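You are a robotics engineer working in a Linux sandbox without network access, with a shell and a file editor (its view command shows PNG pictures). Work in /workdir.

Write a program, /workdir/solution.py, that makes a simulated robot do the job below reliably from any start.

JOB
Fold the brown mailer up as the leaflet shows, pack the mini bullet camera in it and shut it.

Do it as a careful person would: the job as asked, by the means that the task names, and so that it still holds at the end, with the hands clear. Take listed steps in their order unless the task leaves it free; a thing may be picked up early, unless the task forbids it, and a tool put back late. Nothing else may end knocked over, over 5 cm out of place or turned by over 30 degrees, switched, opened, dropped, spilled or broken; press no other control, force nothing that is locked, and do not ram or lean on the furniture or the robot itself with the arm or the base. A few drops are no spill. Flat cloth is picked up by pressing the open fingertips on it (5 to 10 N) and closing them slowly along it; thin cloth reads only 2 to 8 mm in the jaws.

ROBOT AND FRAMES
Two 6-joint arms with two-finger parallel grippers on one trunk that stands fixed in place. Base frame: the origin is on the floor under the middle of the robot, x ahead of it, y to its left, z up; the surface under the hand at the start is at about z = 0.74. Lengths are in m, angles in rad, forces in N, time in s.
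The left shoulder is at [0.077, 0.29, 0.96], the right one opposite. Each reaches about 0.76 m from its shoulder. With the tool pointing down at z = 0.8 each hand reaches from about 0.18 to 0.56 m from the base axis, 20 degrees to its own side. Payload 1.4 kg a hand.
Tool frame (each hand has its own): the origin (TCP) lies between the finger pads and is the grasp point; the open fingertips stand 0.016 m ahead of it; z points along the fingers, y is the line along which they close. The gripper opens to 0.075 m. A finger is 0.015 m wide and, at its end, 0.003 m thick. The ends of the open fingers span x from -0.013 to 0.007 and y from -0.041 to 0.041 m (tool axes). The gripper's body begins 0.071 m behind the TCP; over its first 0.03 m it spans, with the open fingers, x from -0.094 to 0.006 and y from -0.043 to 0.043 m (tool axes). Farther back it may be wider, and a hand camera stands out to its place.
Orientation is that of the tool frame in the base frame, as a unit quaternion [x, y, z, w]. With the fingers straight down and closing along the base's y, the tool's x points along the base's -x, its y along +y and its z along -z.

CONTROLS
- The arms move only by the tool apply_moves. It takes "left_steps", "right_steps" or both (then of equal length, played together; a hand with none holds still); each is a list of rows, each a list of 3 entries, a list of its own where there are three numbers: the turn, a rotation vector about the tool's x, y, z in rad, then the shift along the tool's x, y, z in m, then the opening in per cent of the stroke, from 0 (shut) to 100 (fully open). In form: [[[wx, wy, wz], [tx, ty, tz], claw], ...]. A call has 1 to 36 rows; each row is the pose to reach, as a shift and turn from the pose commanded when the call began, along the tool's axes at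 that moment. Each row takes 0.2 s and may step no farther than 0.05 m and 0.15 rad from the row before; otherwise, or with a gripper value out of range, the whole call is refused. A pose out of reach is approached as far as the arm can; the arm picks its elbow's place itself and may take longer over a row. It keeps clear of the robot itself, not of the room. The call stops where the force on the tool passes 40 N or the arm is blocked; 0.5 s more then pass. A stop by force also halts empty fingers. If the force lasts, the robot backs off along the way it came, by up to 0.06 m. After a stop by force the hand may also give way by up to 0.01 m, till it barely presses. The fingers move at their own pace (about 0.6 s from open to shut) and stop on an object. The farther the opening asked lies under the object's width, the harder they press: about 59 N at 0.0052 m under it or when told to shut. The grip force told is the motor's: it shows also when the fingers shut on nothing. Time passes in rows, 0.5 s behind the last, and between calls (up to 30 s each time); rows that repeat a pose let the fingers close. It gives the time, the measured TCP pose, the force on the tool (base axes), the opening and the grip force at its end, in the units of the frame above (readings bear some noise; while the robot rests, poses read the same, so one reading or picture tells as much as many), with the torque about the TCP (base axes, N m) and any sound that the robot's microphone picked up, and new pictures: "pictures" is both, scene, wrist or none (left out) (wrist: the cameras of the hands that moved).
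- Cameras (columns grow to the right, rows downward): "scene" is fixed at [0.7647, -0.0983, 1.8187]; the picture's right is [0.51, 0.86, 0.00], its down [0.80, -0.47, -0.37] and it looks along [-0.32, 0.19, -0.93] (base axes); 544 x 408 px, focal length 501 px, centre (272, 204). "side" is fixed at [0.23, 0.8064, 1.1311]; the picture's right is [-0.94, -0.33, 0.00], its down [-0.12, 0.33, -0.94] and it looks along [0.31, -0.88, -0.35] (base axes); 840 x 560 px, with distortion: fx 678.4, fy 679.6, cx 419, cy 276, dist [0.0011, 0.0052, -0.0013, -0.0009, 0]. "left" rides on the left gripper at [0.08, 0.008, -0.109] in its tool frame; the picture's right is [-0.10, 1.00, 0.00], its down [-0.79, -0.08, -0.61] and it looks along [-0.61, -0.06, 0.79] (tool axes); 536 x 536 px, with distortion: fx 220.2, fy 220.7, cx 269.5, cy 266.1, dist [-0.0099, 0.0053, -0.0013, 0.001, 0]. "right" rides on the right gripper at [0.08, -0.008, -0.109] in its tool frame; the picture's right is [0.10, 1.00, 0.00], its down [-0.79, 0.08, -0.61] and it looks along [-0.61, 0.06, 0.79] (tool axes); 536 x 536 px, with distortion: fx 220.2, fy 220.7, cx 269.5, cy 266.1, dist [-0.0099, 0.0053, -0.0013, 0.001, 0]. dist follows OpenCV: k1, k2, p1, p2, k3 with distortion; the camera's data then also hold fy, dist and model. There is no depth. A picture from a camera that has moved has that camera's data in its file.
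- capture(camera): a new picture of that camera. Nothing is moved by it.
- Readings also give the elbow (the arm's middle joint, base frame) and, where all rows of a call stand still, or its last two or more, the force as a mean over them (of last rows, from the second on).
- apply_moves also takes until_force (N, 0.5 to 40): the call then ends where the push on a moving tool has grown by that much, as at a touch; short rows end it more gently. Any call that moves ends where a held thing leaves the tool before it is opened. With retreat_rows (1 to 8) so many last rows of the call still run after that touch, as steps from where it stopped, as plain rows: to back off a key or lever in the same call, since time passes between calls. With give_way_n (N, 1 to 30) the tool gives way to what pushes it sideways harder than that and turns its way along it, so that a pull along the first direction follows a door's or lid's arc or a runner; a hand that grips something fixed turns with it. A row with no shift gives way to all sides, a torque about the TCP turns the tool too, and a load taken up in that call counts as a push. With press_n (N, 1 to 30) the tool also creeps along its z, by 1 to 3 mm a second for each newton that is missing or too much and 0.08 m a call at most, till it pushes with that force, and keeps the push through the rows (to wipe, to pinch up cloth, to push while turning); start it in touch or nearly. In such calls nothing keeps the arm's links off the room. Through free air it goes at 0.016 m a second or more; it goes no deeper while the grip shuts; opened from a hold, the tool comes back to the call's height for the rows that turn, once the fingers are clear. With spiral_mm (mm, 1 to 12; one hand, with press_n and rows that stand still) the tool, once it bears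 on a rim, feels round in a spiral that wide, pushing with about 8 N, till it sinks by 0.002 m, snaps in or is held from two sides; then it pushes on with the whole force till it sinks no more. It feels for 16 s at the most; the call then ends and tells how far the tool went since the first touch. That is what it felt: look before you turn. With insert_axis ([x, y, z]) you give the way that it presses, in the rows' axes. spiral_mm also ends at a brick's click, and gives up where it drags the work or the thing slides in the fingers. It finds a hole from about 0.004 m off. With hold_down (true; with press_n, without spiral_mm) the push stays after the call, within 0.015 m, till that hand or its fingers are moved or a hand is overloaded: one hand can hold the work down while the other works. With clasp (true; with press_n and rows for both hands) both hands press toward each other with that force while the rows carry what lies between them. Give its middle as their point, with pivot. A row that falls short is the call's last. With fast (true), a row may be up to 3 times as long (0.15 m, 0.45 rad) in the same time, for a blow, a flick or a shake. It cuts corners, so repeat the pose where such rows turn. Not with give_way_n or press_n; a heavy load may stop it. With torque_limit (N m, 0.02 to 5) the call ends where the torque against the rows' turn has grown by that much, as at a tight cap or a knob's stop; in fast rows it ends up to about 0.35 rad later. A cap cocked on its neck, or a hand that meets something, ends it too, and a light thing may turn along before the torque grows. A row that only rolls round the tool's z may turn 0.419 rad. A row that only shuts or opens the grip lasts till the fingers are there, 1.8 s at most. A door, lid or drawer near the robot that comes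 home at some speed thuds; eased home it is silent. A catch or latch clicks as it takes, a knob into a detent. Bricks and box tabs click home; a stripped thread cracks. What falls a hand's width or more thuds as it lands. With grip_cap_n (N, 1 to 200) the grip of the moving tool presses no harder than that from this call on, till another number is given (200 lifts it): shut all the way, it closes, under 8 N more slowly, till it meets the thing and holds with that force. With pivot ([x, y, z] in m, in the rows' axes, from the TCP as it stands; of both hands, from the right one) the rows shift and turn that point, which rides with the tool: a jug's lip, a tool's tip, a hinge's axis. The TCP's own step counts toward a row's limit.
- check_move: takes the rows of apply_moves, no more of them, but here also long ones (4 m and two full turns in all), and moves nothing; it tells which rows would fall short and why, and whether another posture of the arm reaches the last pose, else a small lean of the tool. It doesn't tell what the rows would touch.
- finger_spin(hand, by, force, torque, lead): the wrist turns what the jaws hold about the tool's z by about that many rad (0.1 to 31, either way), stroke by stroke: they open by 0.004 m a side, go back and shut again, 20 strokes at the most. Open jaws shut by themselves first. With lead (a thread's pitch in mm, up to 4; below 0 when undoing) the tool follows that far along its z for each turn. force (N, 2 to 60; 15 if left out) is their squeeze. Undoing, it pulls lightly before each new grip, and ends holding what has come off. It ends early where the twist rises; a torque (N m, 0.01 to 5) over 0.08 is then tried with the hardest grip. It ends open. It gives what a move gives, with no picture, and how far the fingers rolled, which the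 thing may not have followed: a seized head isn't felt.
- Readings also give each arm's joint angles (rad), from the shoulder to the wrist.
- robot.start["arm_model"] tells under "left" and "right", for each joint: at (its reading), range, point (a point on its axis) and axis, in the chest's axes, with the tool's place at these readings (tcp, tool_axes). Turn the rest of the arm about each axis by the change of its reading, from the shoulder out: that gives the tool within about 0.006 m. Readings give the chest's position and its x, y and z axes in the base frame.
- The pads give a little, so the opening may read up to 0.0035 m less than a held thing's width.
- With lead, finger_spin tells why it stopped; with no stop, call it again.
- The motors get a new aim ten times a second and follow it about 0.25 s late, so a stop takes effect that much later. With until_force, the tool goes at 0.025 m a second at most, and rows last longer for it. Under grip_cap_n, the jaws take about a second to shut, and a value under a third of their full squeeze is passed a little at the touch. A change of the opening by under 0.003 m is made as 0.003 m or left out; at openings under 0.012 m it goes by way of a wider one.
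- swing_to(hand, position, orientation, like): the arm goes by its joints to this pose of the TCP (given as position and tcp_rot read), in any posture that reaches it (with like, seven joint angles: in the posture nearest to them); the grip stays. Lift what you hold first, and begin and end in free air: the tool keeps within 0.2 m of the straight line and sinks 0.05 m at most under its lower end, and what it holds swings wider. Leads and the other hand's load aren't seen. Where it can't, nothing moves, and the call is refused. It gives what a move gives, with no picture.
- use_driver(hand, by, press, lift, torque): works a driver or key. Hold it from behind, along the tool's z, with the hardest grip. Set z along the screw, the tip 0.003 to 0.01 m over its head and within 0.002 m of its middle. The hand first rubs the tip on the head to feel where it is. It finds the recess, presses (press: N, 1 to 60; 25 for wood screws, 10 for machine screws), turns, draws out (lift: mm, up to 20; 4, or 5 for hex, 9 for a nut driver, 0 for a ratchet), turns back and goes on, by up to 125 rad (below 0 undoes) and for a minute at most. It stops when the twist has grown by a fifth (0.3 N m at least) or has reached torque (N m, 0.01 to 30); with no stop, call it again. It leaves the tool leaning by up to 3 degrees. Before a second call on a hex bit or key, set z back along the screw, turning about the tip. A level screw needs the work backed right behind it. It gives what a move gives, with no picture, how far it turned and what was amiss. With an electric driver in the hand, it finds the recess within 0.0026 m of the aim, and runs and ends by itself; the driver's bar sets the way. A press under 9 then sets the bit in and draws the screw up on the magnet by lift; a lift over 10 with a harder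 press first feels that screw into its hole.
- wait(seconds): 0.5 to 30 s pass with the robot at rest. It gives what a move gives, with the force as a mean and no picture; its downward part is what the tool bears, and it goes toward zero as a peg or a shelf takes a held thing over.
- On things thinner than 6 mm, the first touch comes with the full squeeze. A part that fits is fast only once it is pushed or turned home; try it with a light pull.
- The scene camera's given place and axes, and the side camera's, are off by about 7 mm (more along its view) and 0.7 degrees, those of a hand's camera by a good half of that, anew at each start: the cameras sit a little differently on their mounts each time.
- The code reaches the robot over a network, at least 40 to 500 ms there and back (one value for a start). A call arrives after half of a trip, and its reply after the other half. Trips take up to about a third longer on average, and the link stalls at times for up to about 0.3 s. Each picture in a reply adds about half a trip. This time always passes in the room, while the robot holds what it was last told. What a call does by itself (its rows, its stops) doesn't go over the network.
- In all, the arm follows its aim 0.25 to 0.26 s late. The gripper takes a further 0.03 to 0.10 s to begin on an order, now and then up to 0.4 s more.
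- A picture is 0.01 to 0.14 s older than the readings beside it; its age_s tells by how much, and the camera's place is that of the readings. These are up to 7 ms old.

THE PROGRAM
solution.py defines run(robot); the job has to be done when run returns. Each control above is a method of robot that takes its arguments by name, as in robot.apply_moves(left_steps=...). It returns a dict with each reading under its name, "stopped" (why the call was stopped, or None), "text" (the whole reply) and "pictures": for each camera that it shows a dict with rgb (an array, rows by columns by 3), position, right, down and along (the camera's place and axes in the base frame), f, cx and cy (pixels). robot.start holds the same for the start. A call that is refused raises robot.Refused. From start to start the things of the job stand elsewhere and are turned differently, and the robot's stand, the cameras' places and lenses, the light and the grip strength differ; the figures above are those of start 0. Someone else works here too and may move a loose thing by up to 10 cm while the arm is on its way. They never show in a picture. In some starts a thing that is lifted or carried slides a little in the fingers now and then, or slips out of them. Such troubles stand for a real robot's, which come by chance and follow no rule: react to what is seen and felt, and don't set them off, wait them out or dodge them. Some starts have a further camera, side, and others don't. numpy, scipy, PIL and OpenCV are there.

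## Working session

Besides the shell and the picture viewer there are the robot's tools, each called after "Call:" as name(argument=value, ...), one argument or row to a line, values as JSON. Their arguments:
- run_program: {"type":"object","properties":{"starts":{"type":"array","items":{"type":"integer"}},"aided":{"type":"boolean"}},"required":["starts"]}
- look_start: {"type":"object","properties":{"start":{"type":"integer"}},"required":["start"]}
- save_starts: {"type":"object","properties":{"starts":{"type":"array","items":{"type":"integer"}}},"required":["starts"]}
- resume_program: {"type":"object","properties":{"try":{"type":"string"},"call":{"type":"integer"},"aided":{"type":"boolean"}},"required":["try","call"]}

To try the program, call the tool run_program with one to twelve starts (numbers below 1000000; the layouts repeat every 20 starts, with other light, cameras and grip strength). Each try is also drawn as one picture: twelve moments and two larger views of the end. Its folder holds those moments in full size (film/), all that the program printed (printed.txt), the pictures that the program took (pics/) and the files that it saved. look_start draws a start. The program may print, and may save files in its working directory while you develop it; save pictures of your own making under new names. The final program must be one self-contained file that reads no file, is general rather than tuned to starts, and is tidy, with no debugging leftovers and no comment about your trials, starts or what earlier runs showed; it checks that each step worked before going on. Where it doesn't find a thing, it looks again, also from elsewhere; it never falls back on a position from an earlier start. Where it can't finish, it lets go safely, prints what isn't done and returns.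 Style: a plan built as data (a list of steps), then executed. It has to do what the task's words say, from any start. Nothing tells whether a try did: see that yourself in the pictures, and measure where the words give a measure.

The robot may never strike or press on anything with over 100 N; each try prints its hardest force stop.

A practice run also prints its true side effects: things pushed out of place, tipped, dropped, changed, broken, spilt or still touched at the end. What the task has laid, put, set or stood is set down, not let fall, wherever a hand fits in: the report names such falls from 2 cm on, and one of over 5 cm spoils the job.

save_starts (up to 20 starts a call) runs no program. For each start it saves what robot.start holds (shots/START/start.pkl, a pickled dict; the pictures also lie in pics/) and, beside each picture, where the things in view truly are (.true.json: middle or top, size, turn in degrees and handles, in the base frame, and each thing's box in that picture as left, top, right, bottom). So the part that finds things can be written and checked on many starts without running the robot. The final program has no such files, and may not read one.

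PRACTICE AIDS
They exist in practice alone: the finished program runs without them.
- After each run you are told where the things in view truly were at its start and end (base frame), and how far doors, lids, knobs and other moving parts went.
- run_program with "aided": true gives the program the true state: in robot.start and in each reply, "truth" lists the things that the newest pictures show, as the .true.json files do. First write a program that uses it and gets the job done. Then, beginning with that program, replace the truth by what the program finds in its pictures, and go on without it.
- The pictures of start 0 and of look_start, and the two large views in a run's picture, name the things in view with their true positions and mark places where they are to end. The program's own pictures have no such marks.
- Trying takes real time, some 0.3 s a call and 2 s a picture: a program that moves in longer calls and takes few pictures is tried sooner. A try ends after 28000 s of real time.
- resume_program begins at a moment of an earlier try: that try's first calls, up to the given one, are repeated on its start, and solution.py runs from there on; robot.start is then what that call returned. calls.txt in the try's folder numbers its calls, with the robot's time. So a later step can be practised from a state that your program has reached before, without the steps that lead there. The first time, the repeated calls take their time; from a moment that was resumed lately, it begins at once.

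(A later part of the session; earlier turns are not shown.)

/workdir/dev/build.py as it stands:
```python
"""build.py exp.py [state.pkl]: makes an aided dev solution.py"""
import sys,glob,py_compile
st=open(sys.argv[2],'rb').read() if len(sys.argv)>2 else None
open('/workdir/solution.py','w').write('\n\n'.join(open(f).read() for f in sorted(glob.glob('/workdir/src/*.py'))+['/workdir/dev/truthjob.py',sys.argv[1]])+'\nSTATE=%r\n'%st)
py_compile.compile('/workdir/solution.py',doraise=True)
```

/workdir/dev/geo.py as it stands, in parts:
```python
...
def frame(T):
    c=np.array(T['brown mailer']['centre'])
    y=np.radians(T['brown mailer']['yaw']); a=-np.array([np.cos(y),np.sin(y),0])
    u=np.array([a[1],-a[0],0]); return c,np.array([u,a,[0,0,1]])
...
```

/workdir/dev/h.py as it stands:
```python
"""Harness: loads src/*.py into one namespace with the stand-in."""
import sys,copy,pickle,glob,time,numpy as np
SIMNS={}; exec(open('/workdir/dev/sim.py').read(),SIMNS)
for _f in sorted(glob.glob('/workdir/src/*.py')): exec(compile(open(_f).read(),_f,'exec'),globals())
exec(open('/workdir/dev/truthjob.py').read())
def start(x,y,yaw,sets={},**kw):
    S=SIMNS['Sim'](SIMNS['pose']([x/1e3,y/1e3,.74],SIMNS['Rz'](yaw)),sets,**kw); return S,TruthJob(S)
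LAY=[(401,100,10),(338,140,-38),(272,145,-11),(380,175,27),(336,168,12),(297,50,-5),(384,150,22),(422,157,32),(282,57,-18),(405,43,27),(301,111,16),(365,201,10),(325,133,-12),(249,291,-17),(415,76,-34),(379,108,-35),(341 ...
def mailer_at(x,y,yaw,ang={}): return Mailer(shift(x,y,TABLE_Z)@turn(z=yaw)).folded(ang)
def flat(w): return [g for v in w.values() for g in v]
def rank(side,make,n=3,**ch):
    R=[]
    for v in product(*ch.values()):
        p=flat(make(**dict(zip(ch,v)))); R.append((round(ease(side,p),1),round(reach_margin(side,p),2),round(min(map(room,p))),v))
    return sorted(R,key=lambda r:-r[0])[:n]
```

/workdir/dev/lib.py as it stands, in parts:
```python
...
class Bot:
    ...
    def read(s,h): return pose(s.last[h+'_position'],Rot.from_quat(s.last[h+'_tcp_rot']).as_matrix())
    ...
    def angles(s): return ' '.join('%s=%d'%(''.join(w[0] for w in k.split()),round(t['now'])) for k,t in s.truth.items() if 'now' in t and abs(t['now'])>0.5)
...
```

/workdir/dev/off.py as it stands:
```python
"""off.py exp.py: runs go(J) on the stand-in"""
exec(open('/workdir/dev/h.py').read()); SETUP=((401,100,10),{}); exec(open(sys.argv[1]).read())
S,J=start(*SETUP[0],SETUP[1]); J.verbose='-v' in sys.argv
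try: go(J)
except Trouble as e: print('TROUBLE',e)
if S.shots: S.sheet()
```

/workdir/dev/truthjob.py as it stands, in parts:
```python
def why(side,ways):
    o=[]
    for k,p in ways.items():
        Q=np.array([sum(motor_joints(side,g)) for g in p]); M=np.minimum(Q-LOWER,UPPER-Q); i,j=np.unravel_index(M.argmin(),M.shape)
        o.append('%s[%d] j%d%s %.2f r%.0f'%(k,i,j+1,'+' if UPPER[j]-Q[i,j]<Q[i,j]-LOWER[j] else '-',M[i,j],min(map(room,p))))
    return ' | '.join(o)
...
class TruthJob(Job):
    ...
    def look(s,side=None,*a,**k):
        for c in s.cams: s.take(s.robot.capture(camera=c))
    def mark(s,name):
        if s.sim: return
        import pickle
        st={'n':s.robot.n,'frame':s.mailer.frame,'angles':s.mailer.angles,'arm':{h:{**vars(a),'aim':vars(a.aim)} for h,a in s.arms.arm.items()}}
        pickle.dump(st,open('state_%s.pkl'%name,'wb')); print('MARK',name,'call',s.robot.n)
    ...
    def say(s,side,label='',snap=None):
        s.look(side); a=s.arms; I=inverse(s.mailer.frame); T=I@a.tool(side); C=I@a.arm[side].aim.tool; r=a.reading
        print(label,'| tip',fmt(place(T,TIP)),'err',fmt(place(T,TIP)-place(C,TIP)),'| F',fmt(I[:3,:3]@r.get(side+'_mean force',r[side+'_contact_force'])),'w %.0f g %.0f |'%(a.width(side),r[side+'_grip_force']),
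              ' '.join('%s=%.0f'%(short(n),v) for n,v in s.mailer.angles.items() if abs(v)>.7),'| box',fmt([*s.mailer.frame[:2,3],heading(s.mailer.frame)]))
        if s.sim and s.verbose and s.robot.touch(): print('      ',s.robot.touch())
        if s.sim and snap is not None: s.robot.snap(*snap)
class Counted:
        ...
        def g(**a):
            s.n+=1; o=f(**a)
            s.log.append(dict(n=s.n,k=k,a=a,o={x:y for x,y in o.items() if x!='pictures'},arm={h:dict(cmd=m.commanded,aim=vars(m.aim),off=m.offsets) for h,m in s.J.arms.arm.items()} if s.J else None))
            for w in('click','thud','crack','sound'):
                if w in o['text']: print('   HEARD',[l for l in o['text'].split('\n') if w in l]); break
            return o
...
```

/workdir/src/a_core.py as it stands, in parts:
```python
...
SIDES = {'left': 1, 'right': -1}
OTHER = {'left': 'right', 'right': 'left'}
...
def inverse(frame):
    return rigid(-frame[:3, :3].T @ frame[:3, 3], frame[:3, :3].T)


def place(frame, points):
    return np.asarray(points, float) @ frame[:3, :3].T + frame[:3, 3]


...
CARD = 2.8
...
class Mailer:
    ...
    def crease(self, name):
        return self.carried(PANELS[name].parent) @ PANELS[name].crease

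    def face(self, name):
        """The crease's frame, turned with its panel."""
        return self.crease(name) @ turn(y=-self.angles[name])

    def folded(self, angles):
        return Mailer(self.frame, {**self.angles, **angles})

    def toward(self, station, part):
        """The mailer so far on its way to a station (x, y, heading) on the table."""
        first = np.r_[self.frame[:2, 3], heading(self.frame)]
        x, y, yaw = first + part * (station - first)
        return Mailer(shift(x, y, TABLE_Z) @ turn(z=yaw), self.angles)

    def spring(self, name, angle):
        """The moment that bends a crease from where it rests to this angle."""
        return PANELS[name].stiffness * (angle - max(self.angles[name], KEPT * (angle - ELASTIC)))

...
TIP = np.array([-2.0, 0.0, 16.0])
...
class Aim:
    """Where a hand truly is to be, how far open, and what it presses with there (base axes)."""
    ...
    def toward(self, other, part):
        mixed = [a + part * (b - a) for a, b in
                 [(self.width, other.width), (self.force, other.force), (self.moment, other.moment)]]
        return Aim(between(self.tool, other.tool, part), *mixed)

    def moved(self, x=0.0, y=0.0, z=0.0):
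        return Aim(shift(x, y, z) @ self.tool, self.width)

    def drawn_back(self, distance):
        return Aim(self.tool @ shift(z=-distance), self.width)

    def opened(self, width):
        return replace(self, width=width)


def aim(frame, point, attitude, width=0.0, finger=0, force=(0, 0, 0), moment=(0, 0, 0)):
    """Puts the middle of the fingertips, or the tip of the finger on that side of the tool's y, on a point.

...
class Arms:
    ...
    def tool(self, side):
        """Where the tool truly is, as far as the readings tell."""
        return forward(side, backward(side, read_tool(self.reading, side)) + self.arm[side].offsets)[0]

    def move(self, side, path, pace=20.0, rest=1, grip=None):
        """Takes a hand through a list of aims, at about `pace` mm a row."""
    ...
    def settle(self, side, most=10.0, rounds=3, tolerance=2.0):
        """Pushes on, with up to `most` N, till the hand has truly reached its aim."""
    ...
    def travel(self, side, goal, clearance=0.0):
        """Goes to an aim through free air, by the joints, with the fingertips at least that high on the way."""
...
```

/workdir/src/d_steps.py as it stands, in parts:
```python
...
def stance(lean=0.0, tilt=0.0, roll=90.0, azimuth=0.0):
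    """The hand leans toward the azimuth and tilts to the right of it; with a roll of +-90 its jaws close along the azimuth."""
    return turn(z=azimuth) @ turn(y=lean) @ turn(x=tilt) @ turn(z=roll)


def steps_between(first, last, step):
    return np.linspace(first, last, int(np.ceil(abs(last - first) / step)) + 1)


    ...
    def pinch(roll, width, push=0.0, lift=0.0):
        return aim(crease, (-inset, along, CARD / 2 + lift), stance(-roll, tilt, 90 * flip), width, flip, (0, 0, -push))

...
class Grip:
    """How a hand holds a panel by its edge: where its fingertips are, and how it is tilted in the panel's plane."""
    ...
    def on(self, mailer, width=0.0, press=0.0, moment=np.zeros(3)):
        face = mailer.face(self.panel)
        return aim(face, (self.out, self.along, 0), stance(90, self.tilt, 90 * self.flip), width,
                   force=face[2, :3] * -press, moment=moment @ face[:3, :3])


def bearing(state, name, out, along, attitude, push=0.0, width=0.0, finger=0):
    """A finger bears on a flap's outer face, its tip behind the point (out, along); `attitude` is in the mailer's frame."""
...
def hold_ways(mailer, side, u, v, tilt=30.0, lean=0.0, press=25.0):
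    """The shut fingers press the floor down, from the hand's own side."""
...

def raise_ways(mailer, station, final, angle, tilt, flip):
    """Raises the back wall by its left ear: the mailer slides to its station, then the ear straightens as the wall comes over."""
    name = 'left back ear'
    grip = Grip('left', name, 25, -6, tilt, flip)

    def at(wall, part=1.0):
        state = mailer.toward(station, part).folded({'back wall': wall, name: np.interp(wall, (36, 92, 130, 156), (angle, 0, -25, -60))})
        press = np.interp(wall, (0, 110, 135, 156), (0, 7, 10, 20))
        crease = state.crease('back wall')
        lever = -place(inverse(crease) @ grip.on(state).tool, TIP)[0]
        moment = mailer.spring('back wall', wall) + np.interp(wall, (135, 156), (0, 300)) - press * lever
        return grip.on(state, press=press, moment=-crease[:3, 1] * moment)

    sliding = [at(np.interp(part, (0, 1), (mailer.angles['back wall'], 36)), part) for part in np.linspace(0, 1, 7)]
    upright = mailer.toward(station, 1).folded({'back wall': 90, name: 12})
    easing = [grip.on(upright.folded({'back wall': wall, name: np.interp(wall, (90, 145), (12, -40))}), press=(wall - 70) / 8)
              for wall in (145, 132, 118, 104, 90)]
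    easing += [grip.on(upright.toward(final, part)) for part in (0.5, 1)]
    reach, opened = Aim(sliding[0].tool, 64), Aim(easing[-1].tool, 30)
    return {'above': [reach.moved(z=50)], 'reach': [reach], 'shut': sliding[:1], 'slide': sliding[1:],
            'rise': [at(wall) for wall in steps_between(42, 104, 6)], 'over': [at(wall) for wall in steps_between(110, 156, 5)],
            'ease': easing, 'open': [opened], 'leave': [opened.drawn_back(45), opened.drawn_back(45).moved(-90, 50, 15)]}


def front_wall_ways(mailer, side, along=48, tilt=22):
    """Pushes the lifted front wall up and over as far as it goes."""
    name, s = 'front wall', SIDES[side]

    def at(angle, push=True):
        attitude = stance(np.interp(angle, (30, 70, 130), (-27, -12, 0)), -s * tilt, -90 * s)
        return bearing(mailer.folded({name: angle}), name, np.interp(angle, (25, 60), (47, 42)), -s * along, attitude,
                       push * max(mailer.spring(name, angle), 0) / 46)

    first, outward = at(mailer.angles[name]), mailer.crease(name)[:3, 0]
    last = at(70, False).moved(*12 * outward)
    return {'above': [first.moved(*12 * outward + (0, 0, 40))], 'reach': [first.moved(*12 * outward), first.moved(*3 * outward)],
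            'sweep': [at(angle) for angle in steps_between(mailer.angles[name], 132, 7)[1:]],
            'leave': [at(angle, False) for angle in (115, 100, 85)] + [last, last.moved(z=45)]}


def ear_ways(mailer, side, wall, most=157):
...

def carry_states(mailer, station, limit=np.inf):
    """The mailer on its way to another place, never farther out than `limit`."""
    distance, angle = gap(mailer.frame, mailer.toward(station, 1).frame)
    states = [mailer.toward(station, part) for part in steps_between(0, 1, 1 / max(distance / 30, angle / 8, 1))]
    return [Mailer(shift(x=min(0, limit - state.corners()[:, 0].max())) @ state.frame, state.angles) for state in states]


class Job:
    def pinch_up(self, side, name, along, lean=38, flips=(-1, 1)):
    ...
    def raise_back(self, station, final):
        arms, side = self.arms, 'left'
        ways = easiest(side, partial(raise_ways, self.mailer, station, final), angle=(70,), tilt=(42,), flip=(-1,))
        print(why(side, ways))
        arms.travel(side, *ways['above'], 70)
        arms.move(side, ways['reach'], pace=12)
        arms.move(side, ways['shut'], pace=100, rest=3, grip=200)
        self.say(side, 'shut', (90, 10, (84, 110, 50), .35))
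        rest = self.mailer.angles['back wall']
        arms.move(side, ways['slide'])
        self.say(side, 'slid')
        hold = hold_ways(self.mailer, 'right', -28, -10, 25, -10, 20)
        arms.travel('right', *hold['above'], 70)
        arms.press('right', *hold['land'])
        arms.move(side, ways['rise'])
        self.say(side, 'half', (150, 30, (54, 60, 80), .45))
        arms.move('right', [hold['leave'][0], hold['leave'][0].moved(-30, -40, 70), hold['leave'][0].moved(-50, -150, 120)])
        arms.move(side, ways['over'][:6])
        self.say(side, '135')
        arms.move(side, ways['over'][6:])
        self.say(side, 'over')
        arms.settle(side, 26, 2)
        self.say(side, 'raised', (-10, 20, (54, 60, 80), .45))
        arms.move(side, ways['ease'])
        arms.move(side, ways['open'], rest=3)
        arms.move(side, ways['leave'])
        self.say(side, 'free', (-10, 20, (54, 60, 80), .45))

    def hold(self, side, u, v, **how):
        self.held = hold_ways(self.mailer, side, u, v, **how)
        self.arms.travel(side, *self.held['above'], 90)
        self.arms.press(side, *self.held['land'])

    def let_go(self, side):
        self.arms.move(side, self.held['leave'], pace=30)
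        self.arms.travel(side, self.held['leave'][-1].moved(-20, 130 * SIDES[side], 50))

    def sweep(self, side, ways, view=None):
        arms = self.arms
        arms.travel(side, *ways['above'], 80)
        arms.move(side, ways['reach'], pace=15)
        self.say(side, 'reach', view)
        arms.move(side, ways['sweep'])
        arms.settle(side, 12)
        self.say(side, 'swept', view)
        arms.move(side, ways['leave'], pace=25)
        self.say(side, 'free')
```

```bash
cd /workdir
python - <<'E'
s=open('src/d_steps.py').read()
a=s.index('def raise_ways'); b=s.index('def carry_states')
s=s[:a]+'''def raise_ways(mailer, station, final, angle, tilt, flip):
    """Raises the back wall by its left ear: the mailer slides to its station, then the ear straightens as the wall comes over."""
    name = 'left back ear'
    grip = Grip('left', name, 27, -4, tilt, flip)

    def at(wall, part=1.0):
        state = mailer.toward(station, part).folded({'back wall': wall, name: np.interp(wall, (36, 92), (angle, 0))})
        return grip.on(state, press=wall / 15, moment=-state.crease('back wall')[:3, 1] * 1.3 * mailer.spring('back wall', wall))

    sliding = [at(np.interp(part, (0, 1), (mailer.angles['back wall'], 36)), part) for part in np.linspace(0, 1, 7)]
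    upright = mailer.toward(station, 1).folded({'back wall': 77, name: 16})
    easing = [grip.on(upright.folded({'back wall': wall, name: (118 - wall) / 3}), press=wall / 30) for wall in (118, 104, 90, 78)]
    easing += [grip.on(upright.toward(final, part)) for part in (0.5, 1)]
    reach, opened = Aim(sliding[0].tool, 64), Aim(easing[-1].tool, 30)
    return {'above': [reach.moved(z=50)], 'reach': [reach], 'shut': sliding[:1], 'slide': sliding[1:],
            'rise': [at(wall) for wall in steps_between(42, 104, 6)], 'over': [at(wall) for wall in steps_between(110, 130, 7)],
            'ease': easing, 'open': [opened], 'leave': [opened.drawn_back(45), opened.drawn_back(45).moved(-90, 50, 15)]}


def front_wall_ways(mailer, side, along=48, tilt=22):
    """Pushes the lifted front wall up and over, and presses it down so far that it stays upright."""
    name, s = 'front wall', SIDES[side]

    def at(angle, push=True):
        attitude = stance(np.interp(angle, (30, 70, 130), (-27, -12, -5)), -s * tilt, -90 * s)
        state = mailer.folded({name: angle})
        goal = bearing(state, name, np.interp(angle, (25, 60), (47, 41)), -s * along, attitude)
        force = state.face(name)[:3, 2] * max(mailer.spring(name, angle), 0) / 46 - (0, 0, np.interp(angle, (130, 158), (0, 14)))
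        return goal.pushing(force * push)

    first, outward = at(mailer.angles[name]), mailer.crease(name)[:3, 0]
    last = at(88, False).moved(*14 * outward)
    return {'above': [first.moved(*12 * outward + (0, 0, 40))], 'reach': [first.moved(*12 * outward), first.moved(*3 * outward)],
            'sweep': [at(angle) for angle in steps_between(mailer.angles[name], 158, 7)[1:]],
            'leave': [at(angle, False) for angle in (145, 130, 115, 100)] + [last, last.moved(z=45)]}


def front_ear_ways(mailer, side, most=157, tilt=30):
    """One finger sweeps a front ear round; then the jaws squeeze it toward the wall, which the other finger backs."""
    name, s = f'{side} front ear', SIDES[side]
    attitude, wall = stance(0, -s * tilt, -90 * s), mailer.folded({'front wall': 92}).face('front wall')

    def at(angle, push=True):
        state = mailer.folded({name: angle})
        force = push * max(mailer.spring(name, angle), 0) / 32
        place_finger = partial(bearing, state, name, np.interp(angle, (60, 130), (33, 24)), s * 4, attitude, force, finger=s)
        inside = place(inverse(wall) @ place_finger(width=0).tool, TIP)[2]
        backed = inside + CARD / 2 + np.interp(angle, (60, 110), (40, 0))
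        goal = place_finger(width=np.interp(angle, (0, 50), (0, 1)) * backed)
        return goal if angle < 110 else Aim(goal.tool, goal.width)

    first, last = at(mailer.angles[name]), at(92, False)
    behind = first.moved(*-15 * mailer.face(name)[:3, 2])
    clear = last.moved(*mailer.frame[:3, 1] * s * 12)
    return {'above': [behind.moved(z=55)], 'reach': [behind, first],
            'sweep': [at(angle) for angle in steps_between(mailer.angles[name], most, 8)[1:]],
            'leave': [at(angle, False) for angle in (145, 133, 120, 105)] + [clear, clear.moved(z=55)]}


def back_ear_ways(mailer, side, most=157, low=-6):
    """Sweeps a back ear round to the inner face of its wall."""
    name, s = f'{side} back ear', SIDES[side]

    def at(angle, push=True):
        force = push * max(mailer.spring(name, angle), 0) / 30
        lean, tilt = np.interp(angle, (0, 60), (-12, -28)), np.interp(angle, (0, 60, 150), (42, 36, 5))
        return bearing(mailer.folded({name: angle}), name, 36, -s * np.interp(angle, (40, 110), (-10, low)), stance(lean, -s * tilt, 0), force)

    first, last = at(mailer.angles[name]), at(75, False)
    behind = first.moved(*-15 * mailer.face(name)[:3, 2])
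    clear = last.moved(*mailer.frame[:3, 1] * s * 12)
    return {'above': [behind.drawn_back(70)], 'reach': [behind, first],
            'sweep': [at(angle) for angle in steps_between(mailer.angles[name], most, 10)[1:]],
            'leave': [at(angle, False) for angle in (135, 115, 95)] + [clear, clear.drawn_back(60)]}


def upright_ways(mailer, side, press=13.0):
    """Takes a folded back ear and presses it down on the floor, which holds the mailer and keeps its back wall upright."""
    name, s = f'{side} back ear', SIDES[side]
    grip = Grip(side, name, 28, -s * 2, s * 58, -s)
    reach = grip.on(mailer, 36)
    walls = steps_between(mailer.angles['back wall'], 91, 8)
    states = [mailer.folded({'back wall': wall, name: ear}) for wall, ear in zip(walls, np.linspace(mailer.angles[name], 86, len(walls)))]
    rising = [grip.on(state, press=push) for state, push in zip(states, np.linspace(3, press, len(walls)))]
    opened = grip.on(states[-1], 30)
    return {'above': [reach.drawn_back(60)], 'reach': [reach], 'shut': rising[:1], 'rise': rising[1:],
            'open': [opened], 'leave': [opened.drawn_back(60)]}


def roll_ways(mailer, side, u=-8.0):
    """Lifts a side by its inner wall and rolls it over the ears; the jaws open round it on the way and squeeze it home."""
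    s = SIDES[side]
    names = [f'{side} {part}' for part in ('outer wall', 'wall top', 'inner wall')]
    rest = [mailer.angles[name] for name in names]

    def at(angles, out, lean, tilt, width, push):
        state = mailer.folded(dict(zip(names, np.maximum(angles, rest))))
        return bearing(state, names[2], out, -s * u, stance(-lean, -s * tilt, 0), push, width, -s)

    keys = np.array(ROLL)
    path = [at(key[:3], *key[3:]) for key in keys]
    outward = s * mailer.frame[:3, 1]
    first = path[0]
    opened = Aim(path[-1].tool, 34)
    return {'above': [first.moved(*14 * outward + (0, 0, 40))], 'reach': [first.moved(*14 * outward), first.moved(*3 * outward)],
            'sweep': path[1:-4], 'squeeze': path[-4:], 'open': [opened], 'leave': [opened.drawn_back(70)]}


ROLL = [  # the three creases; where the finger bears; lean, tilt, opening; push
    (0, 0, 0, 46, 5, 35, 0, 0), (10, 4, 20, 40, 8, 35, 0, 0.5), (25, 8, 25, 34, 12, 35, 0, 1), (45, 12, 28, 28, 18, 35, 0, 1.5),
    (65, 16, 30, 24, 24, 35, 10, 2), (80, 20, 30, 22, 30, 33, 25, 2.5), (92, 25, 30, 22, 32, 30, 45, 3), (92, 36, 36, 24, 32, 30, 50, 3),
    (92, 48, 48, 26, 32, 27, 48, 2), (90, 58, 58, 28, 32, 22, 38, 1), (90, 66, 66, 30, 32, 15, 31, 0), (90, 74, 74, 32, 32, 8, 26, 0),
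    (90, 82, 82, 34, 32, 2, 18, 0), (90, 90, 90, 34, 32, -2, 9.5, 0)]


'''+s[b:]
s=s.replace("""        arms.move(side, ways['over'][:6])
        self.say(side, '135')
        arms.move(side, ways['over'][6:])
        self.say(side, 'over')
        arms.settle(side, 26, 2)""","""        arms.move(side, ways['over'])
        arms.settle(side, 16, 2)""")
s=s.replace("def sweep(self, side, ways, view=None):","def sweep(self, side, ways, view=None, most=12):").replace("arms.settle(side, 12)\n","if most: arms.settle(side, most)\n")
s+='''
    def upright(self, side):
        arms = self.arms
        self.held = ways = upright_ways(self.mailer, side)
        print(why(side, ways))
        arms.travel(side, *ways['above'], 90)
        arms.move(side, ways['reach'], pace=12)
        arms.move(side, ways['shut'], pace=100, rest=3, grip=200)
        self.say(side, 'shut')
        arms.move(side, ways['rise'])
        self.say(side, 'upright', (-100, 15, (0, -90, 80), .45))

    def roll(self, side):
        arms = self.arms
        ways = roll_ways(self.mailer, side)
        print(why(side, ways))
        view = (178, 8, (0, 90 * SIDES[side], 60), .3)
        arms.travel(side, *ways['above'], 80)
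        arms.move(side, ways['reach'], pace=15)
        for part in (ways['sweep'][:3], ways['sweep'][3:6], ways['sweep'][6:], ways['squeeze'][:2], ways['squeeze'][2:]):
            arms.move(side, part, pace=10, grip=30)
            self.say(side, 'roll', view)
        arms.move(side, [arms.arm[side].aim.opened(0)], rest=3)
        self.say(side, 'squeezed', view)
        arms.move(side, ways['open'], rest=2)
        arms.move(side, ways['leave'])
        self.say(side, 'free', view)
'''
open('src/d_steps.py','w').write(s)
s=open('src/a_core.py').read()
s=s.replace('''    def opened(self, width):
        return replace(self, width=width)
''','''    def opened(self, width):
        return replace(self, width=width)

    def pushing(self, force):
        return Aim(self.tool, self.width, force, np.cross(self.tool[:3, :3] @ TIP, force))
''')
open('src/a_core.py','w').write(s)
E
cat > dev/x8.py <<'E'
SETUP=((422,11,-8),{'front wall':91,'back wall':58,'left front ear':-29,'right front ear':-29,'left back ear':20})
def go(J):
    J.look()
    for side in ('left','right'):
        o=OTHER[side]; s=SIDES[side]
        J.hold(o,15,50)
        w=front_ear_ways(J.mailer,side); print(why(side,w),[round(g.width) for g in w['sweep']])
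        J.sweep(side,w,(s*120,40,(-30,s*60,50),.3),0)
        w=back_ear_ways(J.mailer,side); print(why(side,w))
        J.sweep(side,w,(s*120,40,(30,s*60,50),.3))
        J.arms.travel(side,J.arms.arm[side].aim.moved(-40,s*130,30))
        J.let_go(o)
E
python dev/off.py dev/x8.py | cut -c1-330
```

```text
above[0] j6- 0.77 r124 | reach[1] j6- 0.73 r81 | sweep[5] j6- 0.68 r80 | leave[4] j6- 0.72 r80 [0, 0, 0, 1, 8, 16, 25, 35, 46, 58, 64, 63, 59, 54, 48, 42, 35, 28, 27, 25, 22, 20, 17, 14]
reach | tip -81 113 35 err 0 0 -0 | F -7 -1 2 w -3 g 36 | fw=91 bw=55 l=-1 lfe=-29 lbe=20 rfe=-29 | box 422 11 -8
swept | tip -48 97 34 err -1 26 -1 | F 6 6 2 w 15 g 5 | fw=91 bw=55 l=-1 lfe=101 lbe=20 rfe=-29 | box 422 10 -8
free | tip -45 111 90 err 1 0 1 | F -1 -1 -3 w 44 g 0 | fw=89 bw=55 l=-1 lfe=53 lbe=20 rfe=-29 | box 422 10 -8
above[0] j5- 0.81 r95 | reach[0] j5- 0.83 r44 | sweep[0] j5- 0.85 r54 | leave[4] j5- 1.00 r64
reach | tip 65 128 18 err 0 0 0 | F 8 2 -2 w -3 g 36 | fw=89 bw=55 l=-1 lfe=53 lbe=20 rfe=-29 | box 422 9 -8
swept | tip 55 60 32 err 3 1 0 | F 1 3 4 w -3 g 35 | fw=89 bw=41 l=-2 lfe=53 lbe=148 rfe=-29 | box 422 9 -8
free | tip 14 148 84 err 0 0 0 | F 6 -1 -2 w -3 g 36 | fw=89 bw=43 l=-2 lfe=53 lbe=83 rfe=-29 | box 422 9 -8
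above[0] j3+ 0.79 r89 | reach[0] j3+ 0.71 r79 | sweep[0] j3+ 0.75 r80 | leave[4] j3+ 0.88 r80 [0, 0, 0, 1, 8, 15, 24, 34, 45, 57, 62, 62, 57, 52, 47, 41, 34, 27, 25, 23, 21, 19, 16, 12]
reach | tip -83 -112 34 err 0 0 0 | F -6 -2 2 w -3 g 36 | fw=89 bw=43 l=-2 lfe=53 lbe=83 rfe=-29 | box 422 9 -8
swept | tip -49 -96 34 err -1 -25 -1 | F -4 -11 8 w 13 g 2 | fw=91 bw=43 l=-2 lfe=53 lbe=83 rfe=107 | box 422 10 -8
free | tip -46 -110 91 err 1 0 1 | F -1 1 -4 w 43 g 0 | fw=88 bw=43 l=-2 lfe=53 lbe=83 rfe=57 | box 422 11 -8
above[0] j5- 0.84 r79 | reach[0] j5- 0.88 r28 | sweep[5] j3+ 0.89 r41 | leave[4] j3+ 0.78 r67
reach | tip 82 -127 5 err 0 -1 -1 | F 7 0 -3 w -3 g 36 | fw=88 bw=43 l=-2 lfe=53 lbe=83 rfe=57 rbe=3 | box 422 11 -8
swept | tip 60 -62 30 err 1 -2 -0 | F -6 -8 3 w -3 g 35 | fw=88 bw=37 l=-2 lfe=53 lbe=83 rfe=57 rbe=151 | box 422 12 -8
free | tip 22 -148 86 err 0 0 -0 | F 5 3 -2 w -3 g 36 | fw=88 bw=43 l=-2 lfe=53 lbe=83 rfe=57 rbe=85 | box 422 12 -8
```

```bash
cd /workdir; cat > /tmp/x.py <<'E'
SETUP=((422,11,-8),{'front wall':91,'back wall':58,'left front ear':-29,'right front ear':-29,'left back ear':20})
def go(J):
    J.look(); side='left'; s=1; a=J.arms
    J.hold('right',15,50)
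    w=front_ear_ways(J.mailer,side)
    a.travel(side,*w['above'],80); a.move(side,w['reach'])
    for i in range(0,24,3):
        a.move(side,w['sweep'][i:i+3]); J.say(side,str(i),(90,80,(-40,90,30),.22))
E
python dev/off.py /tmp/x.py -v | sed 's/f>rf[AB][^;]*;//g' | cut -c1-230
```

```text
0 | tip -61 122 36 err 2 -1 1 | F -7 -1 2 w -3 g 36 | fw=91 bw=55 l=-1 lfe=-6 lbe=20 rfe=-29 | box 422 11 -8
         lfe>lfA @-59 135 44 F-0.2 0 0.2
3 | tip -58 123 35 err -1 -1 0 | F -7 0 2 w 16 g 0 | fw=92 bw=55 l=-1 lfe=14 lbe=20 rfe=-29 | box 422 11 -8
         lfe>lfA @-47 117 39 F-0.8 0.6 -0.6
6 | tip -60 121 34 err 1 1 -0 | F 6 2 -2 w 46 g 0 | fw=92 bw=55 l=-1 lfe=39 lbe=20 rfe=-29 | box 422 11 -8
         lfe>lfA @-34 115 45 F-0.5 2.2 0.2
9 | tip -59 113 34 err 1 1 -1 | F -6 3 2 w 63 g 0 | fw=92 bw=55 l=-1 lfe=61 lbe=20 rfe=-29 | box 422 10 -8
         lfe>lfA @-24 107 50 F-0.9 1.4 -1.3
12 | tip -49 101 34 err 0 1 -0 | F -7 4 2 w 48 g 0 | fw=91 bw=55 l=-1 lfe=83 lbe=20 rfe=-29 | box 422 10 -8
         lfe>lfA @-21 95 51 F-0.2 2.1 0.1
15 | tip -40 98 34 err 0 9 -0 | F -6 4 3 w 28 g 1 | fw=90 bw=55 l=-1 lfe=90 lbe=20 rfe=-29 | box 422 10 -8
         lfe>lfA @-26 91 54 F1.6 2.1 0.1; lfe>lfB @-54 91 57 F-1.9 0.5 -0.1
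18 | tip -43 98 34 err 0 19 -1 | F 6 5 1 w 23 g 2 | fw=90 bw=55 l=-1 lfe=91 lbe=20 rfe=-29 | box 422 10 -8
         fw>lfB @-55 90 59 F3.9 5.7 2.5; lfe>lfA @-31 91 57 F1.2 3 -0.1; lfe>lfB @-54 90 57 F-5.9 -3.3 1.2
21 | tip -47 99 34 err 0 27 -1 | F 6 6 2 w 14 g 2 | fw=91 bw=55 l=-1 lfe=92 lbe=20 rfe=-29 | box 422 9 -8
         fw>lfB @-55 90 59 F2.4 3.9 2.2; lfe>lfA @-39 91 57 F1.8 4.9 -0.5; lfe>lfB @-53 90 57 F-5.2 -1.8 2.5
```

```bash
cd /workdir; sed -i 's/np.interp(angle, (60, 110), (40, 0))/np.interp(angle, (60, 120, 148), (24, 12, -1))/' src/d_steps.py; python dev/off.py /tmp/x.py -v | sed 's/f>rf[AB][^;]*;//g' | cut -c1-230 | tail -8;  python dev/off.py dev/x8.py | cut -c1-230 | grep free
```

```text
12 | tip -48 101 34 err 1 1 -0 | F -6 4 2 w 48 g 0 | fw=91 bw=55 l=-1 lfe=85 lbe=20 rfe=-29 | box 422 10 -8
         lfe>lfA @-20 95 51 F-0.6 2.1 -0.8
15 | tip -44 97 34 err 3 8 -1 | F -6 4 2 w 42 g 0 | fw=90 bw=55 l=-1 lfe=91 lbe=20 rfe=-29 | box 422 10 -8
         lfe>lfA @-23 91 53 F-0.5 1.9 -0.3
18 | tip -41 94 34 err 4 14 -1 | F -6 5 3 w 28 g 1 | fw=90 bw=55 l=-1 lfe=99 lbe=20 rfe=-29 | box 422 9 -8
         fw>lfB @-55 87 37 F-1.4 0.1 0.2; lfe>lfA @-27 87 55 F1 2.9 1
21 | tip -48 94 34 err -2 23 -1 | F 6 5 2 w 14 g 6 | fw=91 bw=55 l=-1 lfe=112 lbe=20 rfe=-29 | box 422 9 -8
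         fw>lfB @-55 87 48 F-6.2 0.2 1.7; lfe>lfA @-41 87 57 F5.1 5.6 2.4
free | tip -47 110 90 err 1 0 1 | F -1 -1 -3 w 48 g 0 | fw=90 bw=55 l=-1 lfe=58 lbe=20 rfe=-29 | box 422 10 -8
free | tip 14 148 84 err 0 0 0 | F 6 -1 -2 w -3 g 36 | fw=90 bw=43 l=-2 lfe=58 lbe=83 rfe=-29 | box 422 9 -8
free | tip -48 -110 91 err 0 0 1 | F -1 1 -4 w 47 g 0 | fw=89 bw=43 l=-2 lfe=58 lbe=83 rfe=62 | box 422 11 -8
free | tip 22 -148 86 err 0 0 -0 | F 5 3 -2 w -3 g 36 | fw=89 bw=43 l=-2 lfe=58 lbe=83 rfe=62 rbe=85 | box 422 11 -8
```

```bash
cd /workdir; python - <<'E'
s=open('src/d_steps.py').read()
s=s.replace("np.interp(angle, (60, 120, 148), (24, 12, -1))","np.interp(angle, (60, 136, 148), (24, 12, -1))")
s=s.replace("""        return goal if angle < 110 else Aim(goal.tool, goal.width)
""","""        return goal if angle < 145 else goal.pushing(mailer.frame[:3, 1] * (force * mailer.frame[:3, 1] @ state.face(name)[:3, 2]))
""")
s=s.replace("""            'sweep': [at(angle) for angle in steps_between(mailer.angles[name], most, 8)[1:]],
            'leave': [at(angle, False) for angle in (145, 133, 120, 105)]""","""            'sweep': [at(angle) for angle in steps_between(mailer.angles[name], 136, 8)[1:]],
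            'squeeze': [at(angle) for angle in steps_between(136, most, 5)[1:]],
            'leave': [at(angle, False) for angle in (148, 136, 120, 105)]""")
s=s.replace("""        self.say(side, 'swept', view)
""","""        if 'squeeze' in ways:
            self.say(side, 'round')
            arms.move(side, ways['squeeze'], rest=2, grip=200)
        self.say(side, 'swept', view)
""")
open('src/d_steps.py','w').write(s)
E
sed -i 's/,.3),0)/,.3),8)/' dev/x8.py; python dev/off.py dev/x8.py | cut -c1-230 | grep -v -e reach
```

```text
round | tip -48 81 34 err -1 1 -0 | F -3 5 4 w 34 g 0 | fw=89 bw=55 l=-1 lfe=126 lbe=20 rfe=-29 | box 420 9 -7
swept | tip -48 80 35 err -4 7 -0 | F 5 3 1 w 14 g 7 | fw=91 bw=55 l=-1 lfe=146 lbe=20 rfe=-29 | box 420 9 -7
free | tip -45 112 90 err 1 0 1 | F -1 -1 -3 w 49 g 0 | fw=88 bw=55 l=-1 lfe=82 lbe=20 rfe=-29 | box 420 8 -7
swept | tip 55 60 32 err 3 1 0 | F 1 3 4 w -3 g 35 | fw=88 bw=41 l=-2 lfe=82 lbe=148 rfe=-29 | box 420 8 -7
free | tip 14 148 84 err 0 0 0 | F 6 -1 -2 w -3 g 36 | fw=88 bw=43 l=-2 lfe=82 lbe=83 rfe=-29 | box 420 8 -7
round | tip -49 -81 36 err -1 -1 0 | F -3 -8 5 w 32 g 1 | fw=87 bw=43 l=-2 lfe=82 lbe=83 rfe=127 | box 419 10 -8
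swept | tip -49 -76 35 err -3 -4 -0 | F -4 -6 4 w 11 g 8 | fw=91 bw=43 l=-2 lfe=82 lbe=83 rfe=157 | box 420 10 -8
free | tip -47 -111 92 err 0 0 1 | F -1 1 -4 w 47 g 0 | fw=86 bw=43 l=-2 lfe=82 lbe=83 rfe=88 | box 420 10 -8
swept | tip 60 -62 30 err 1 -2 -0 | F -6 -8 3 w -3 g 35 | fw=86 bw=37 l=-2 lfe=82 lbe=83 rfe=88 rbe=150 | box 420 11 -7
free | tip 22 -148 86 err 0 0 -0 | F 5 3 -2 w -3 g 36 | fw=86 bw=43 l=-2 lfe=82 lbe=83 rfe=88 rbe=85 | box 420 11 -7
```

```bash
cd /workdir; cat > dev/x9.py <<'E'
SETUP=((420,11,-7),{'front wall':90,'back wall':52,'left front ear':84,'right front ear':84,'left back ear':84,'right back ear':84,'left inner wall':14})
def go(J):
    J.look()
    J.upright('right')
    J.roll('left')
E
python dev/off.py dev/x9.py -v | sed 's/rbe>rf[AB][^;]*;//g' | cut -c1-400
```

```text
above[0] j4+ -0.16 r170 | reach[0] j4+ 0.16 r111 | shut[0] j4+ 0.18 r111 | rise[0] j4+ 0.46 r70 | open[0] j3+ 1.07 r70 | leave[0] j3+ 1.01 r57
TROUBLE the right arm cannot reach
```

View /workdir/dev/m.png

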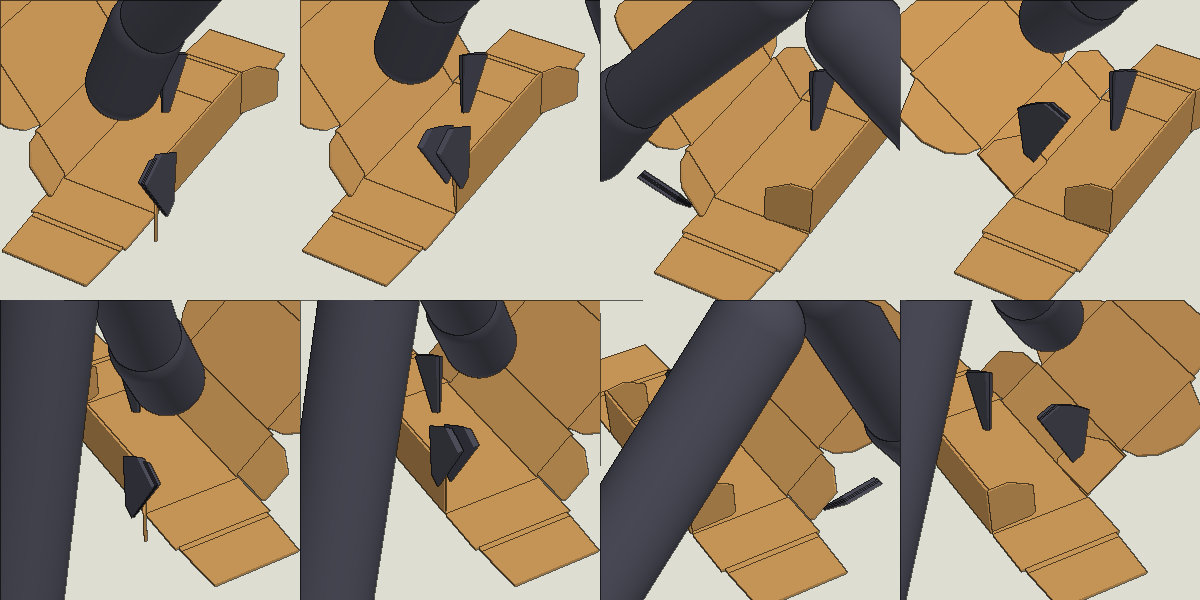

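```bash
cd /workdir; sed -i 's/Grip(side, name, 28, -s \* 2, s \* 58, -s)/Grip(side, name, 28, -s * 2, s * 48, -s)/; s/return {.above.: \[reach.drawn_back(60)\], .reach.: \[reach\], .shut.: rising/return {"above": [reach.drawn_back(45)], "reach": [reach], "shut": rising/' src/d_steps.py; python dev/off.py dev/x9.py -v | sed 's/rbe>rf[AB][^;]*;//g' | cut -c1-400
```

```text
above[0] j4+ 0.39 r172 | reach[0] j4+ 0.53 r127 | shut[0] j4+ 0.53 r127 | rise[0] j4+ 0.74 r43 | open[0] j3+ 0.90 r43 | leave[0] j3+ 0.82 r39
shut | tip 53 -93 39 err -1 0 -4 | F 2 0 4 w 2 g 59 | fw=90 bw=49 l=-2 lfe=84 lbe=84 liw=14 rfe=84 rbe=84 | box 420 11 -7
        rbe>rfB @56 -95 50 F4.9 -58.8 -2.8
upright | tip 27 -92 28 err 1 0 -4 | F 7 5 7 w 2 g 59 | fw=90 bw=91 lfe=84 lbe=84 liw=14 rfe=84 rbe=85 | box 420 11 -8
        rbe>rfB @22 -94 38 F7.8 -58.2 6.1
above[0] j4+ 0.68 r92 | reach[0] j4+ 0.79 r52 | sweep[8] j3+ 0.87 r71 | squeeze[0] j3+ 0.88 r65 | open[0] j3+ 0.96 r65 | leave[0] j3+ 0.89 r43
roll | tip -6 144 78 err 0 -2 2 | F 7 4 -0 w -2 g 30 | fw=90 bw=91 lfe=84 lbe=86 low=29 lwt=35 liw=35 rfe=84 rbe=84 | box 415 11 -9
       lfe>low @-9 96 5 F0 0 0; lbe>low @9 94 4 F0 0.3 -0.7;   liw>lfB @-13 142 77 F-0.2 1.4 0.8
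roll | tip 0 94 73 err -1 1 1 | F 5 4 4 w 45 g 1 | fw=88 bw=91 lfe=87 lbe=88 low=70 lwt=49 liw=39 rfe=84 rbe=84 | box 415 11 -9
       lfe>low @-9 93 6 F0 0.4 -0.2; lbe>low @9 93 4 F0 0.6 -0.3;   lwt>lfA @-0 113 59 F-0.4 2.5 3.8; liw>lfB @-12 74 79 F-1.3 0.3 1.7
roll | tip 2 83 51 err 2 4 2 | F 1 2 7 w 38 g 1 | fw=89 bw=91 lfe=89 lbe=89 low=83 lwt=62 liw=54 rfe=84 rbe=84 | box 415 11 -9
       lfe>low @-9 92 5 F0 0.6 -0.1; lbe>low @9 92 3 F0 0.6 -0.1;   low>lfA @11 101 49 F0.5 1.1 0.5; liw>lfB @-7 65 53 F-1.5 0.2 3
roll | tip 5 85 46 err 8 3 11 | F -8 5 8 w 26 g 5 | fw=89 bw=91 lfe=89 lbe=89 low=86 lwt=69 liw=71 rfe=84 rbe=84 | box 415 10 -9
       lfe>low @-9 92 5 F0 0.7 -0.1; lfe>liw @-32 89 58 F0 -0.1 0.1; lbe>low @9 92 3 F0 0.6 -0.1;   low>lfA @11 98 48 F-0.1 6.2 4.2; liw>lfB @-2 71 43 F-2.2 -4.3 1.8
roll | tip 5 90 37 err 10 -1 12 | F -6 6 7 w 10 g 10 | fw=89 bw=91 lfe=90 lbe=90 low=91 lwt=90 liw=90 rfe=84 rbe=84 | box 415 10 -9
       lfe>low @-32 91 58 F0 1.7 0; lfe>liw @-48 89 5 F0 -0.9 -0.1; lbe>low @30 91 57 F-0.1 1.7 0; lbe>liw @48 89 4 F0 -1.1 -0.1;   low>lfA @-19 94 59 F-1 10.6 2.6; liw>lfB @11 85 41 F0 -9 2.1
squeezed | tip 5 90 37 err 9 -2 11 | F -6 6 7 w 10 g 30 | fw=89 bw=91 lfe=90 lbe=90 low=91 lwt=91 liw=90 rfe=84 rbe=85 | box 415 10 -9
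       lfe>low @-44 91 58 F0.1 5.8 0.1; lfe>liw @-48 89 5 F-0.2 -4.3 0.1; lbe>low @41 91 57 F1.8 9.7 -0.3; lbe>liw @28 89 4 F-1.5 -6.3 0.1;   low>lfA @-19 94 59 F-5.8 32.4 2.3; liw>lfB @5 85 37 F2.9 -27.8 5.8
free | tip -42 89 85 err 0 0 -0 | F 6 -2 -2 w 34 g 0 | fw=89 bw=91 lfe=89 lbe=89 low=90 lwt=90 liw=90 rfe=84 rbe=85 | box 415 10 -9
       lfe>low @-6 92 26 F-0.1 0.6 0; lbe>low @6 92 24 F0 0.6 -0.2;  rbe>rfB @23 -94 38 F6.7 -58.5 4
```

View /workdir/dev/m.png

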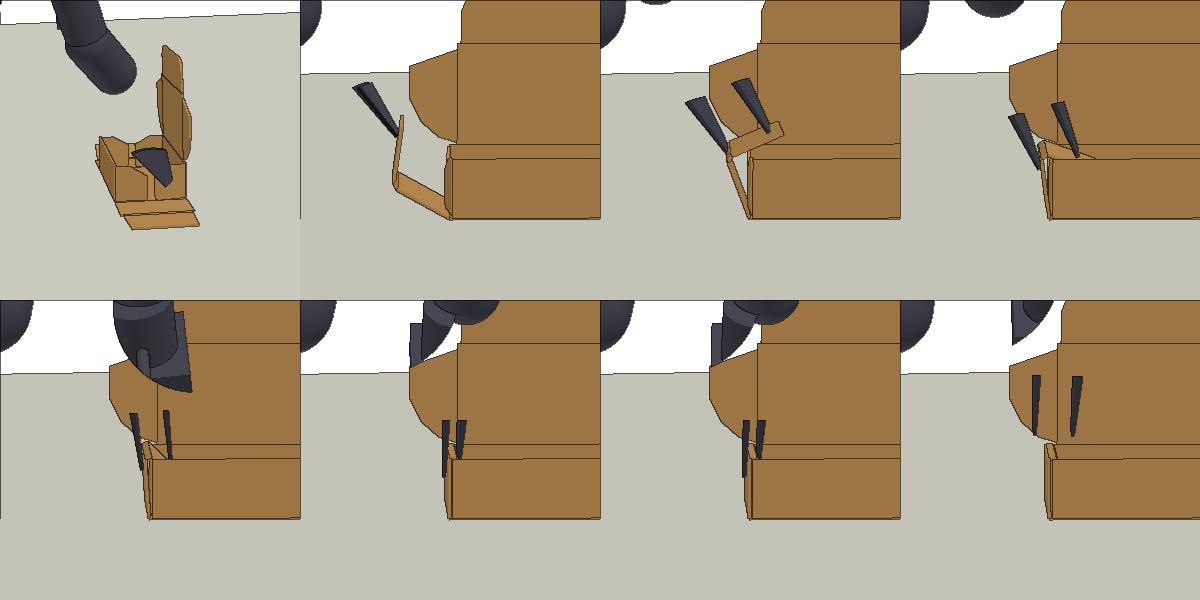

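```bash
cd /workdir; cat > dev/x10.py <<'E'
SETUP=((422,11,-12),{'front wall':69,'back wall':58,'left back ear':20})
def ears(J,side):
    s=SIDES[side]
    J.sweep(side,front_ear_ways(J.mailer,side),None,8)
    J.sweep(side,back_ear_ways(J.mailer,side))
    J.arms.travel(side,J.arms.arm[side].aim.moved(-40,s*130,30))
    J.let_go(OTHER[side])
def go(J):
    J.look()
    if J.sim: J.hold('right',15,40)
    J.held=hold_ways(J.mailer,'right',15,40)
    J.mailer.angles['front wall']=55
    w=front_wall_ways(J.mailer,'left'); J.sweep('left',w,None,20)
    ears(J,'left')
    J.hold('left',15,50); ears(J,'right'); J.mark('ears')
    J.pinch_up('left','left inner wall',0,35); J.mark('pinched')
    J.upright('right'); J.mark('upright')
    J.roll('left'); J.mark('rolled')
E
python dev/off.py dev/x10.py | cut -c1-200 | grep -v reach | tail -22; python dev/build.py dev/x10.py runs/031_start0/state_front.pkl
```

```text
free | tip -75 47 89 err 1 0 1 | F 0 1 -3 w -3 g 36 | fw=90 bw=55 l=-1 lfe=-29 lbe=20 rfe=-29 | box 423 10 -12
round | tip -49 79 35 err -1 1 -0 | F 5 4 3 w 33 g 1 | fw=87 bw=55 l=-1 lfe=129 lbe=20 rfe=-29 | box 422 10 -12
swept | tip -49 78 35 err -3 7 0 | F 6 4 0 w 13 g 7 | fw=90 bw=55 l=-1 lfe=152 lbe=20 rfe=-29 | box 422 9 -12
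free | tip -47 110 91 err 1 0 1 | F -1 -1 -3 w 48 g 0 | fw=86 bw=55 l=-1 lfe=85 lbe=20 rfe=-29 | box 422 9 -12
swept | tip 54 60 32 err 2 1 1 | F 6 2 -1 w -3 g 35 | fw=86 bw=41 l=-2 lfe=85 lbe=147 rfe=-29 | box 422 9 -12
free | tip 14 148 84 err 0 0 0 | F 7 0 -1 w -3 g 36 | fw=86 bw=43 l=-2 lfe=85 lbe=82 rfe=-29 | box 422 9 -12
round | tip -50 -80 36 err -2 0 -0 | F -2 -8 5 w 30 g 1 | fw=85 bw=43 l=-2 lfe=85 lbe=82 rfe=128 | box 421 11 -13
swept | tip -50 -77 35 err -4 -4 -0 | F -5 -7 4 w 10 g 8 | fw=91 bw=43 l=-2 lfe=85 lbe=82 rfe=159 | box 422 12 -13
free | tip -47 -112 93 err 0 0 1 | F -1 1 -4 w 46 g 0 | fw=86 bw=43 l=-2 lfe=85 lbe=82 rfe=90 | box 422 12 -13
swept | tip 60 -61 31 err 2 -2 0 | F -5 -9 4 w -3 g 35 | fw=86 bw=37 l=-2 lfe=85 lbe=82 rfe=90 rbe=151 | box 422 12 -13
free | tip 22 -148 86 err 0 0 -0 | F 5 4 -3 w -3 g 36 | fw=86 bw=43 l=-2 lfe=85 lbe=82 rfe=90 rbe=85 | box 422 12 -13
land -0.7 | tip 0 182 1 err 0 0 2 | F -1 -2 21 w 75 g 0 | fw=86 bw=43 l=-2 lfe=85 lbe=82 lwt=1 rfe=90 rbe=85 | box 422 12 -13
shut | tip 0 179 1 err 0 2 2 | F -1 -1 21 w 68 g 10 | fw=86 bw=43 l=-2 lfe=85 lbe=82 lwt=1 liw=-1 rfe=90 rbe=85 | box 422 14 -13
roll | tip 0 146 4 err 0 -24 -17 | F -11 1 15 w -1 g 10 | fw=86 bw=43 l=-2 lfe=85 lbe=82 rfe=90 rbe=85 | box 422 14 -13
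land 3.0 | tip 0 183 2 err 0 1 1 | F -2 -5 21 w 75 g 0 | fw=86 bw=43 l=-2 lfe=85 lbe=82 rfe=90 rbe=85 | box 422 14 -13
shut | tip -1 184 1 err 0 10 -1 | F 0 0 21 w 58 g 10 | fw=86 bw=43 l=-2 lfe=85 lbe=82 rfe=90 rbe=85 | box 423 18 -13
   !! HIT left body/left back ear
roll | tip 10 154 5 err 10 -21 -19 | F -11 4 14 w -1 g 10 | fw=86 bw=38 l=-2 lfe=85 lbe=108 liw=8 rfe=90 rbe=85 | box 423 10 -12
land -2.9 | tip -1 181 4 err -1 -1 3 | F 3 0 22 w 75 g 0 | fw=86 bw=44 l=-2 lfe=85 lbe=82 lwt=1 liw=8 rfe=90 rbe=85 | box 423 10 -12
shut | tip -1 178 4 err -1 0 3 | F -6 1 22 w 69 g 10 | fw=86 bw=44 l=-2 lfe=85 lbe=82 lwt=1 liw=9 rfe=90 rbe=85 | box 423 10 -12
roll | tip 0 161 4 err 1 -19 -14 | F -7 0 15 w -1 g 10 | fw=86 bw=44 l=-2 lfe=85 lbe=82 lwt=-5 liw=6 rfe=90 rbe=85 | box 423 0 -12
TROUBLE the left inner wall does not come up
```

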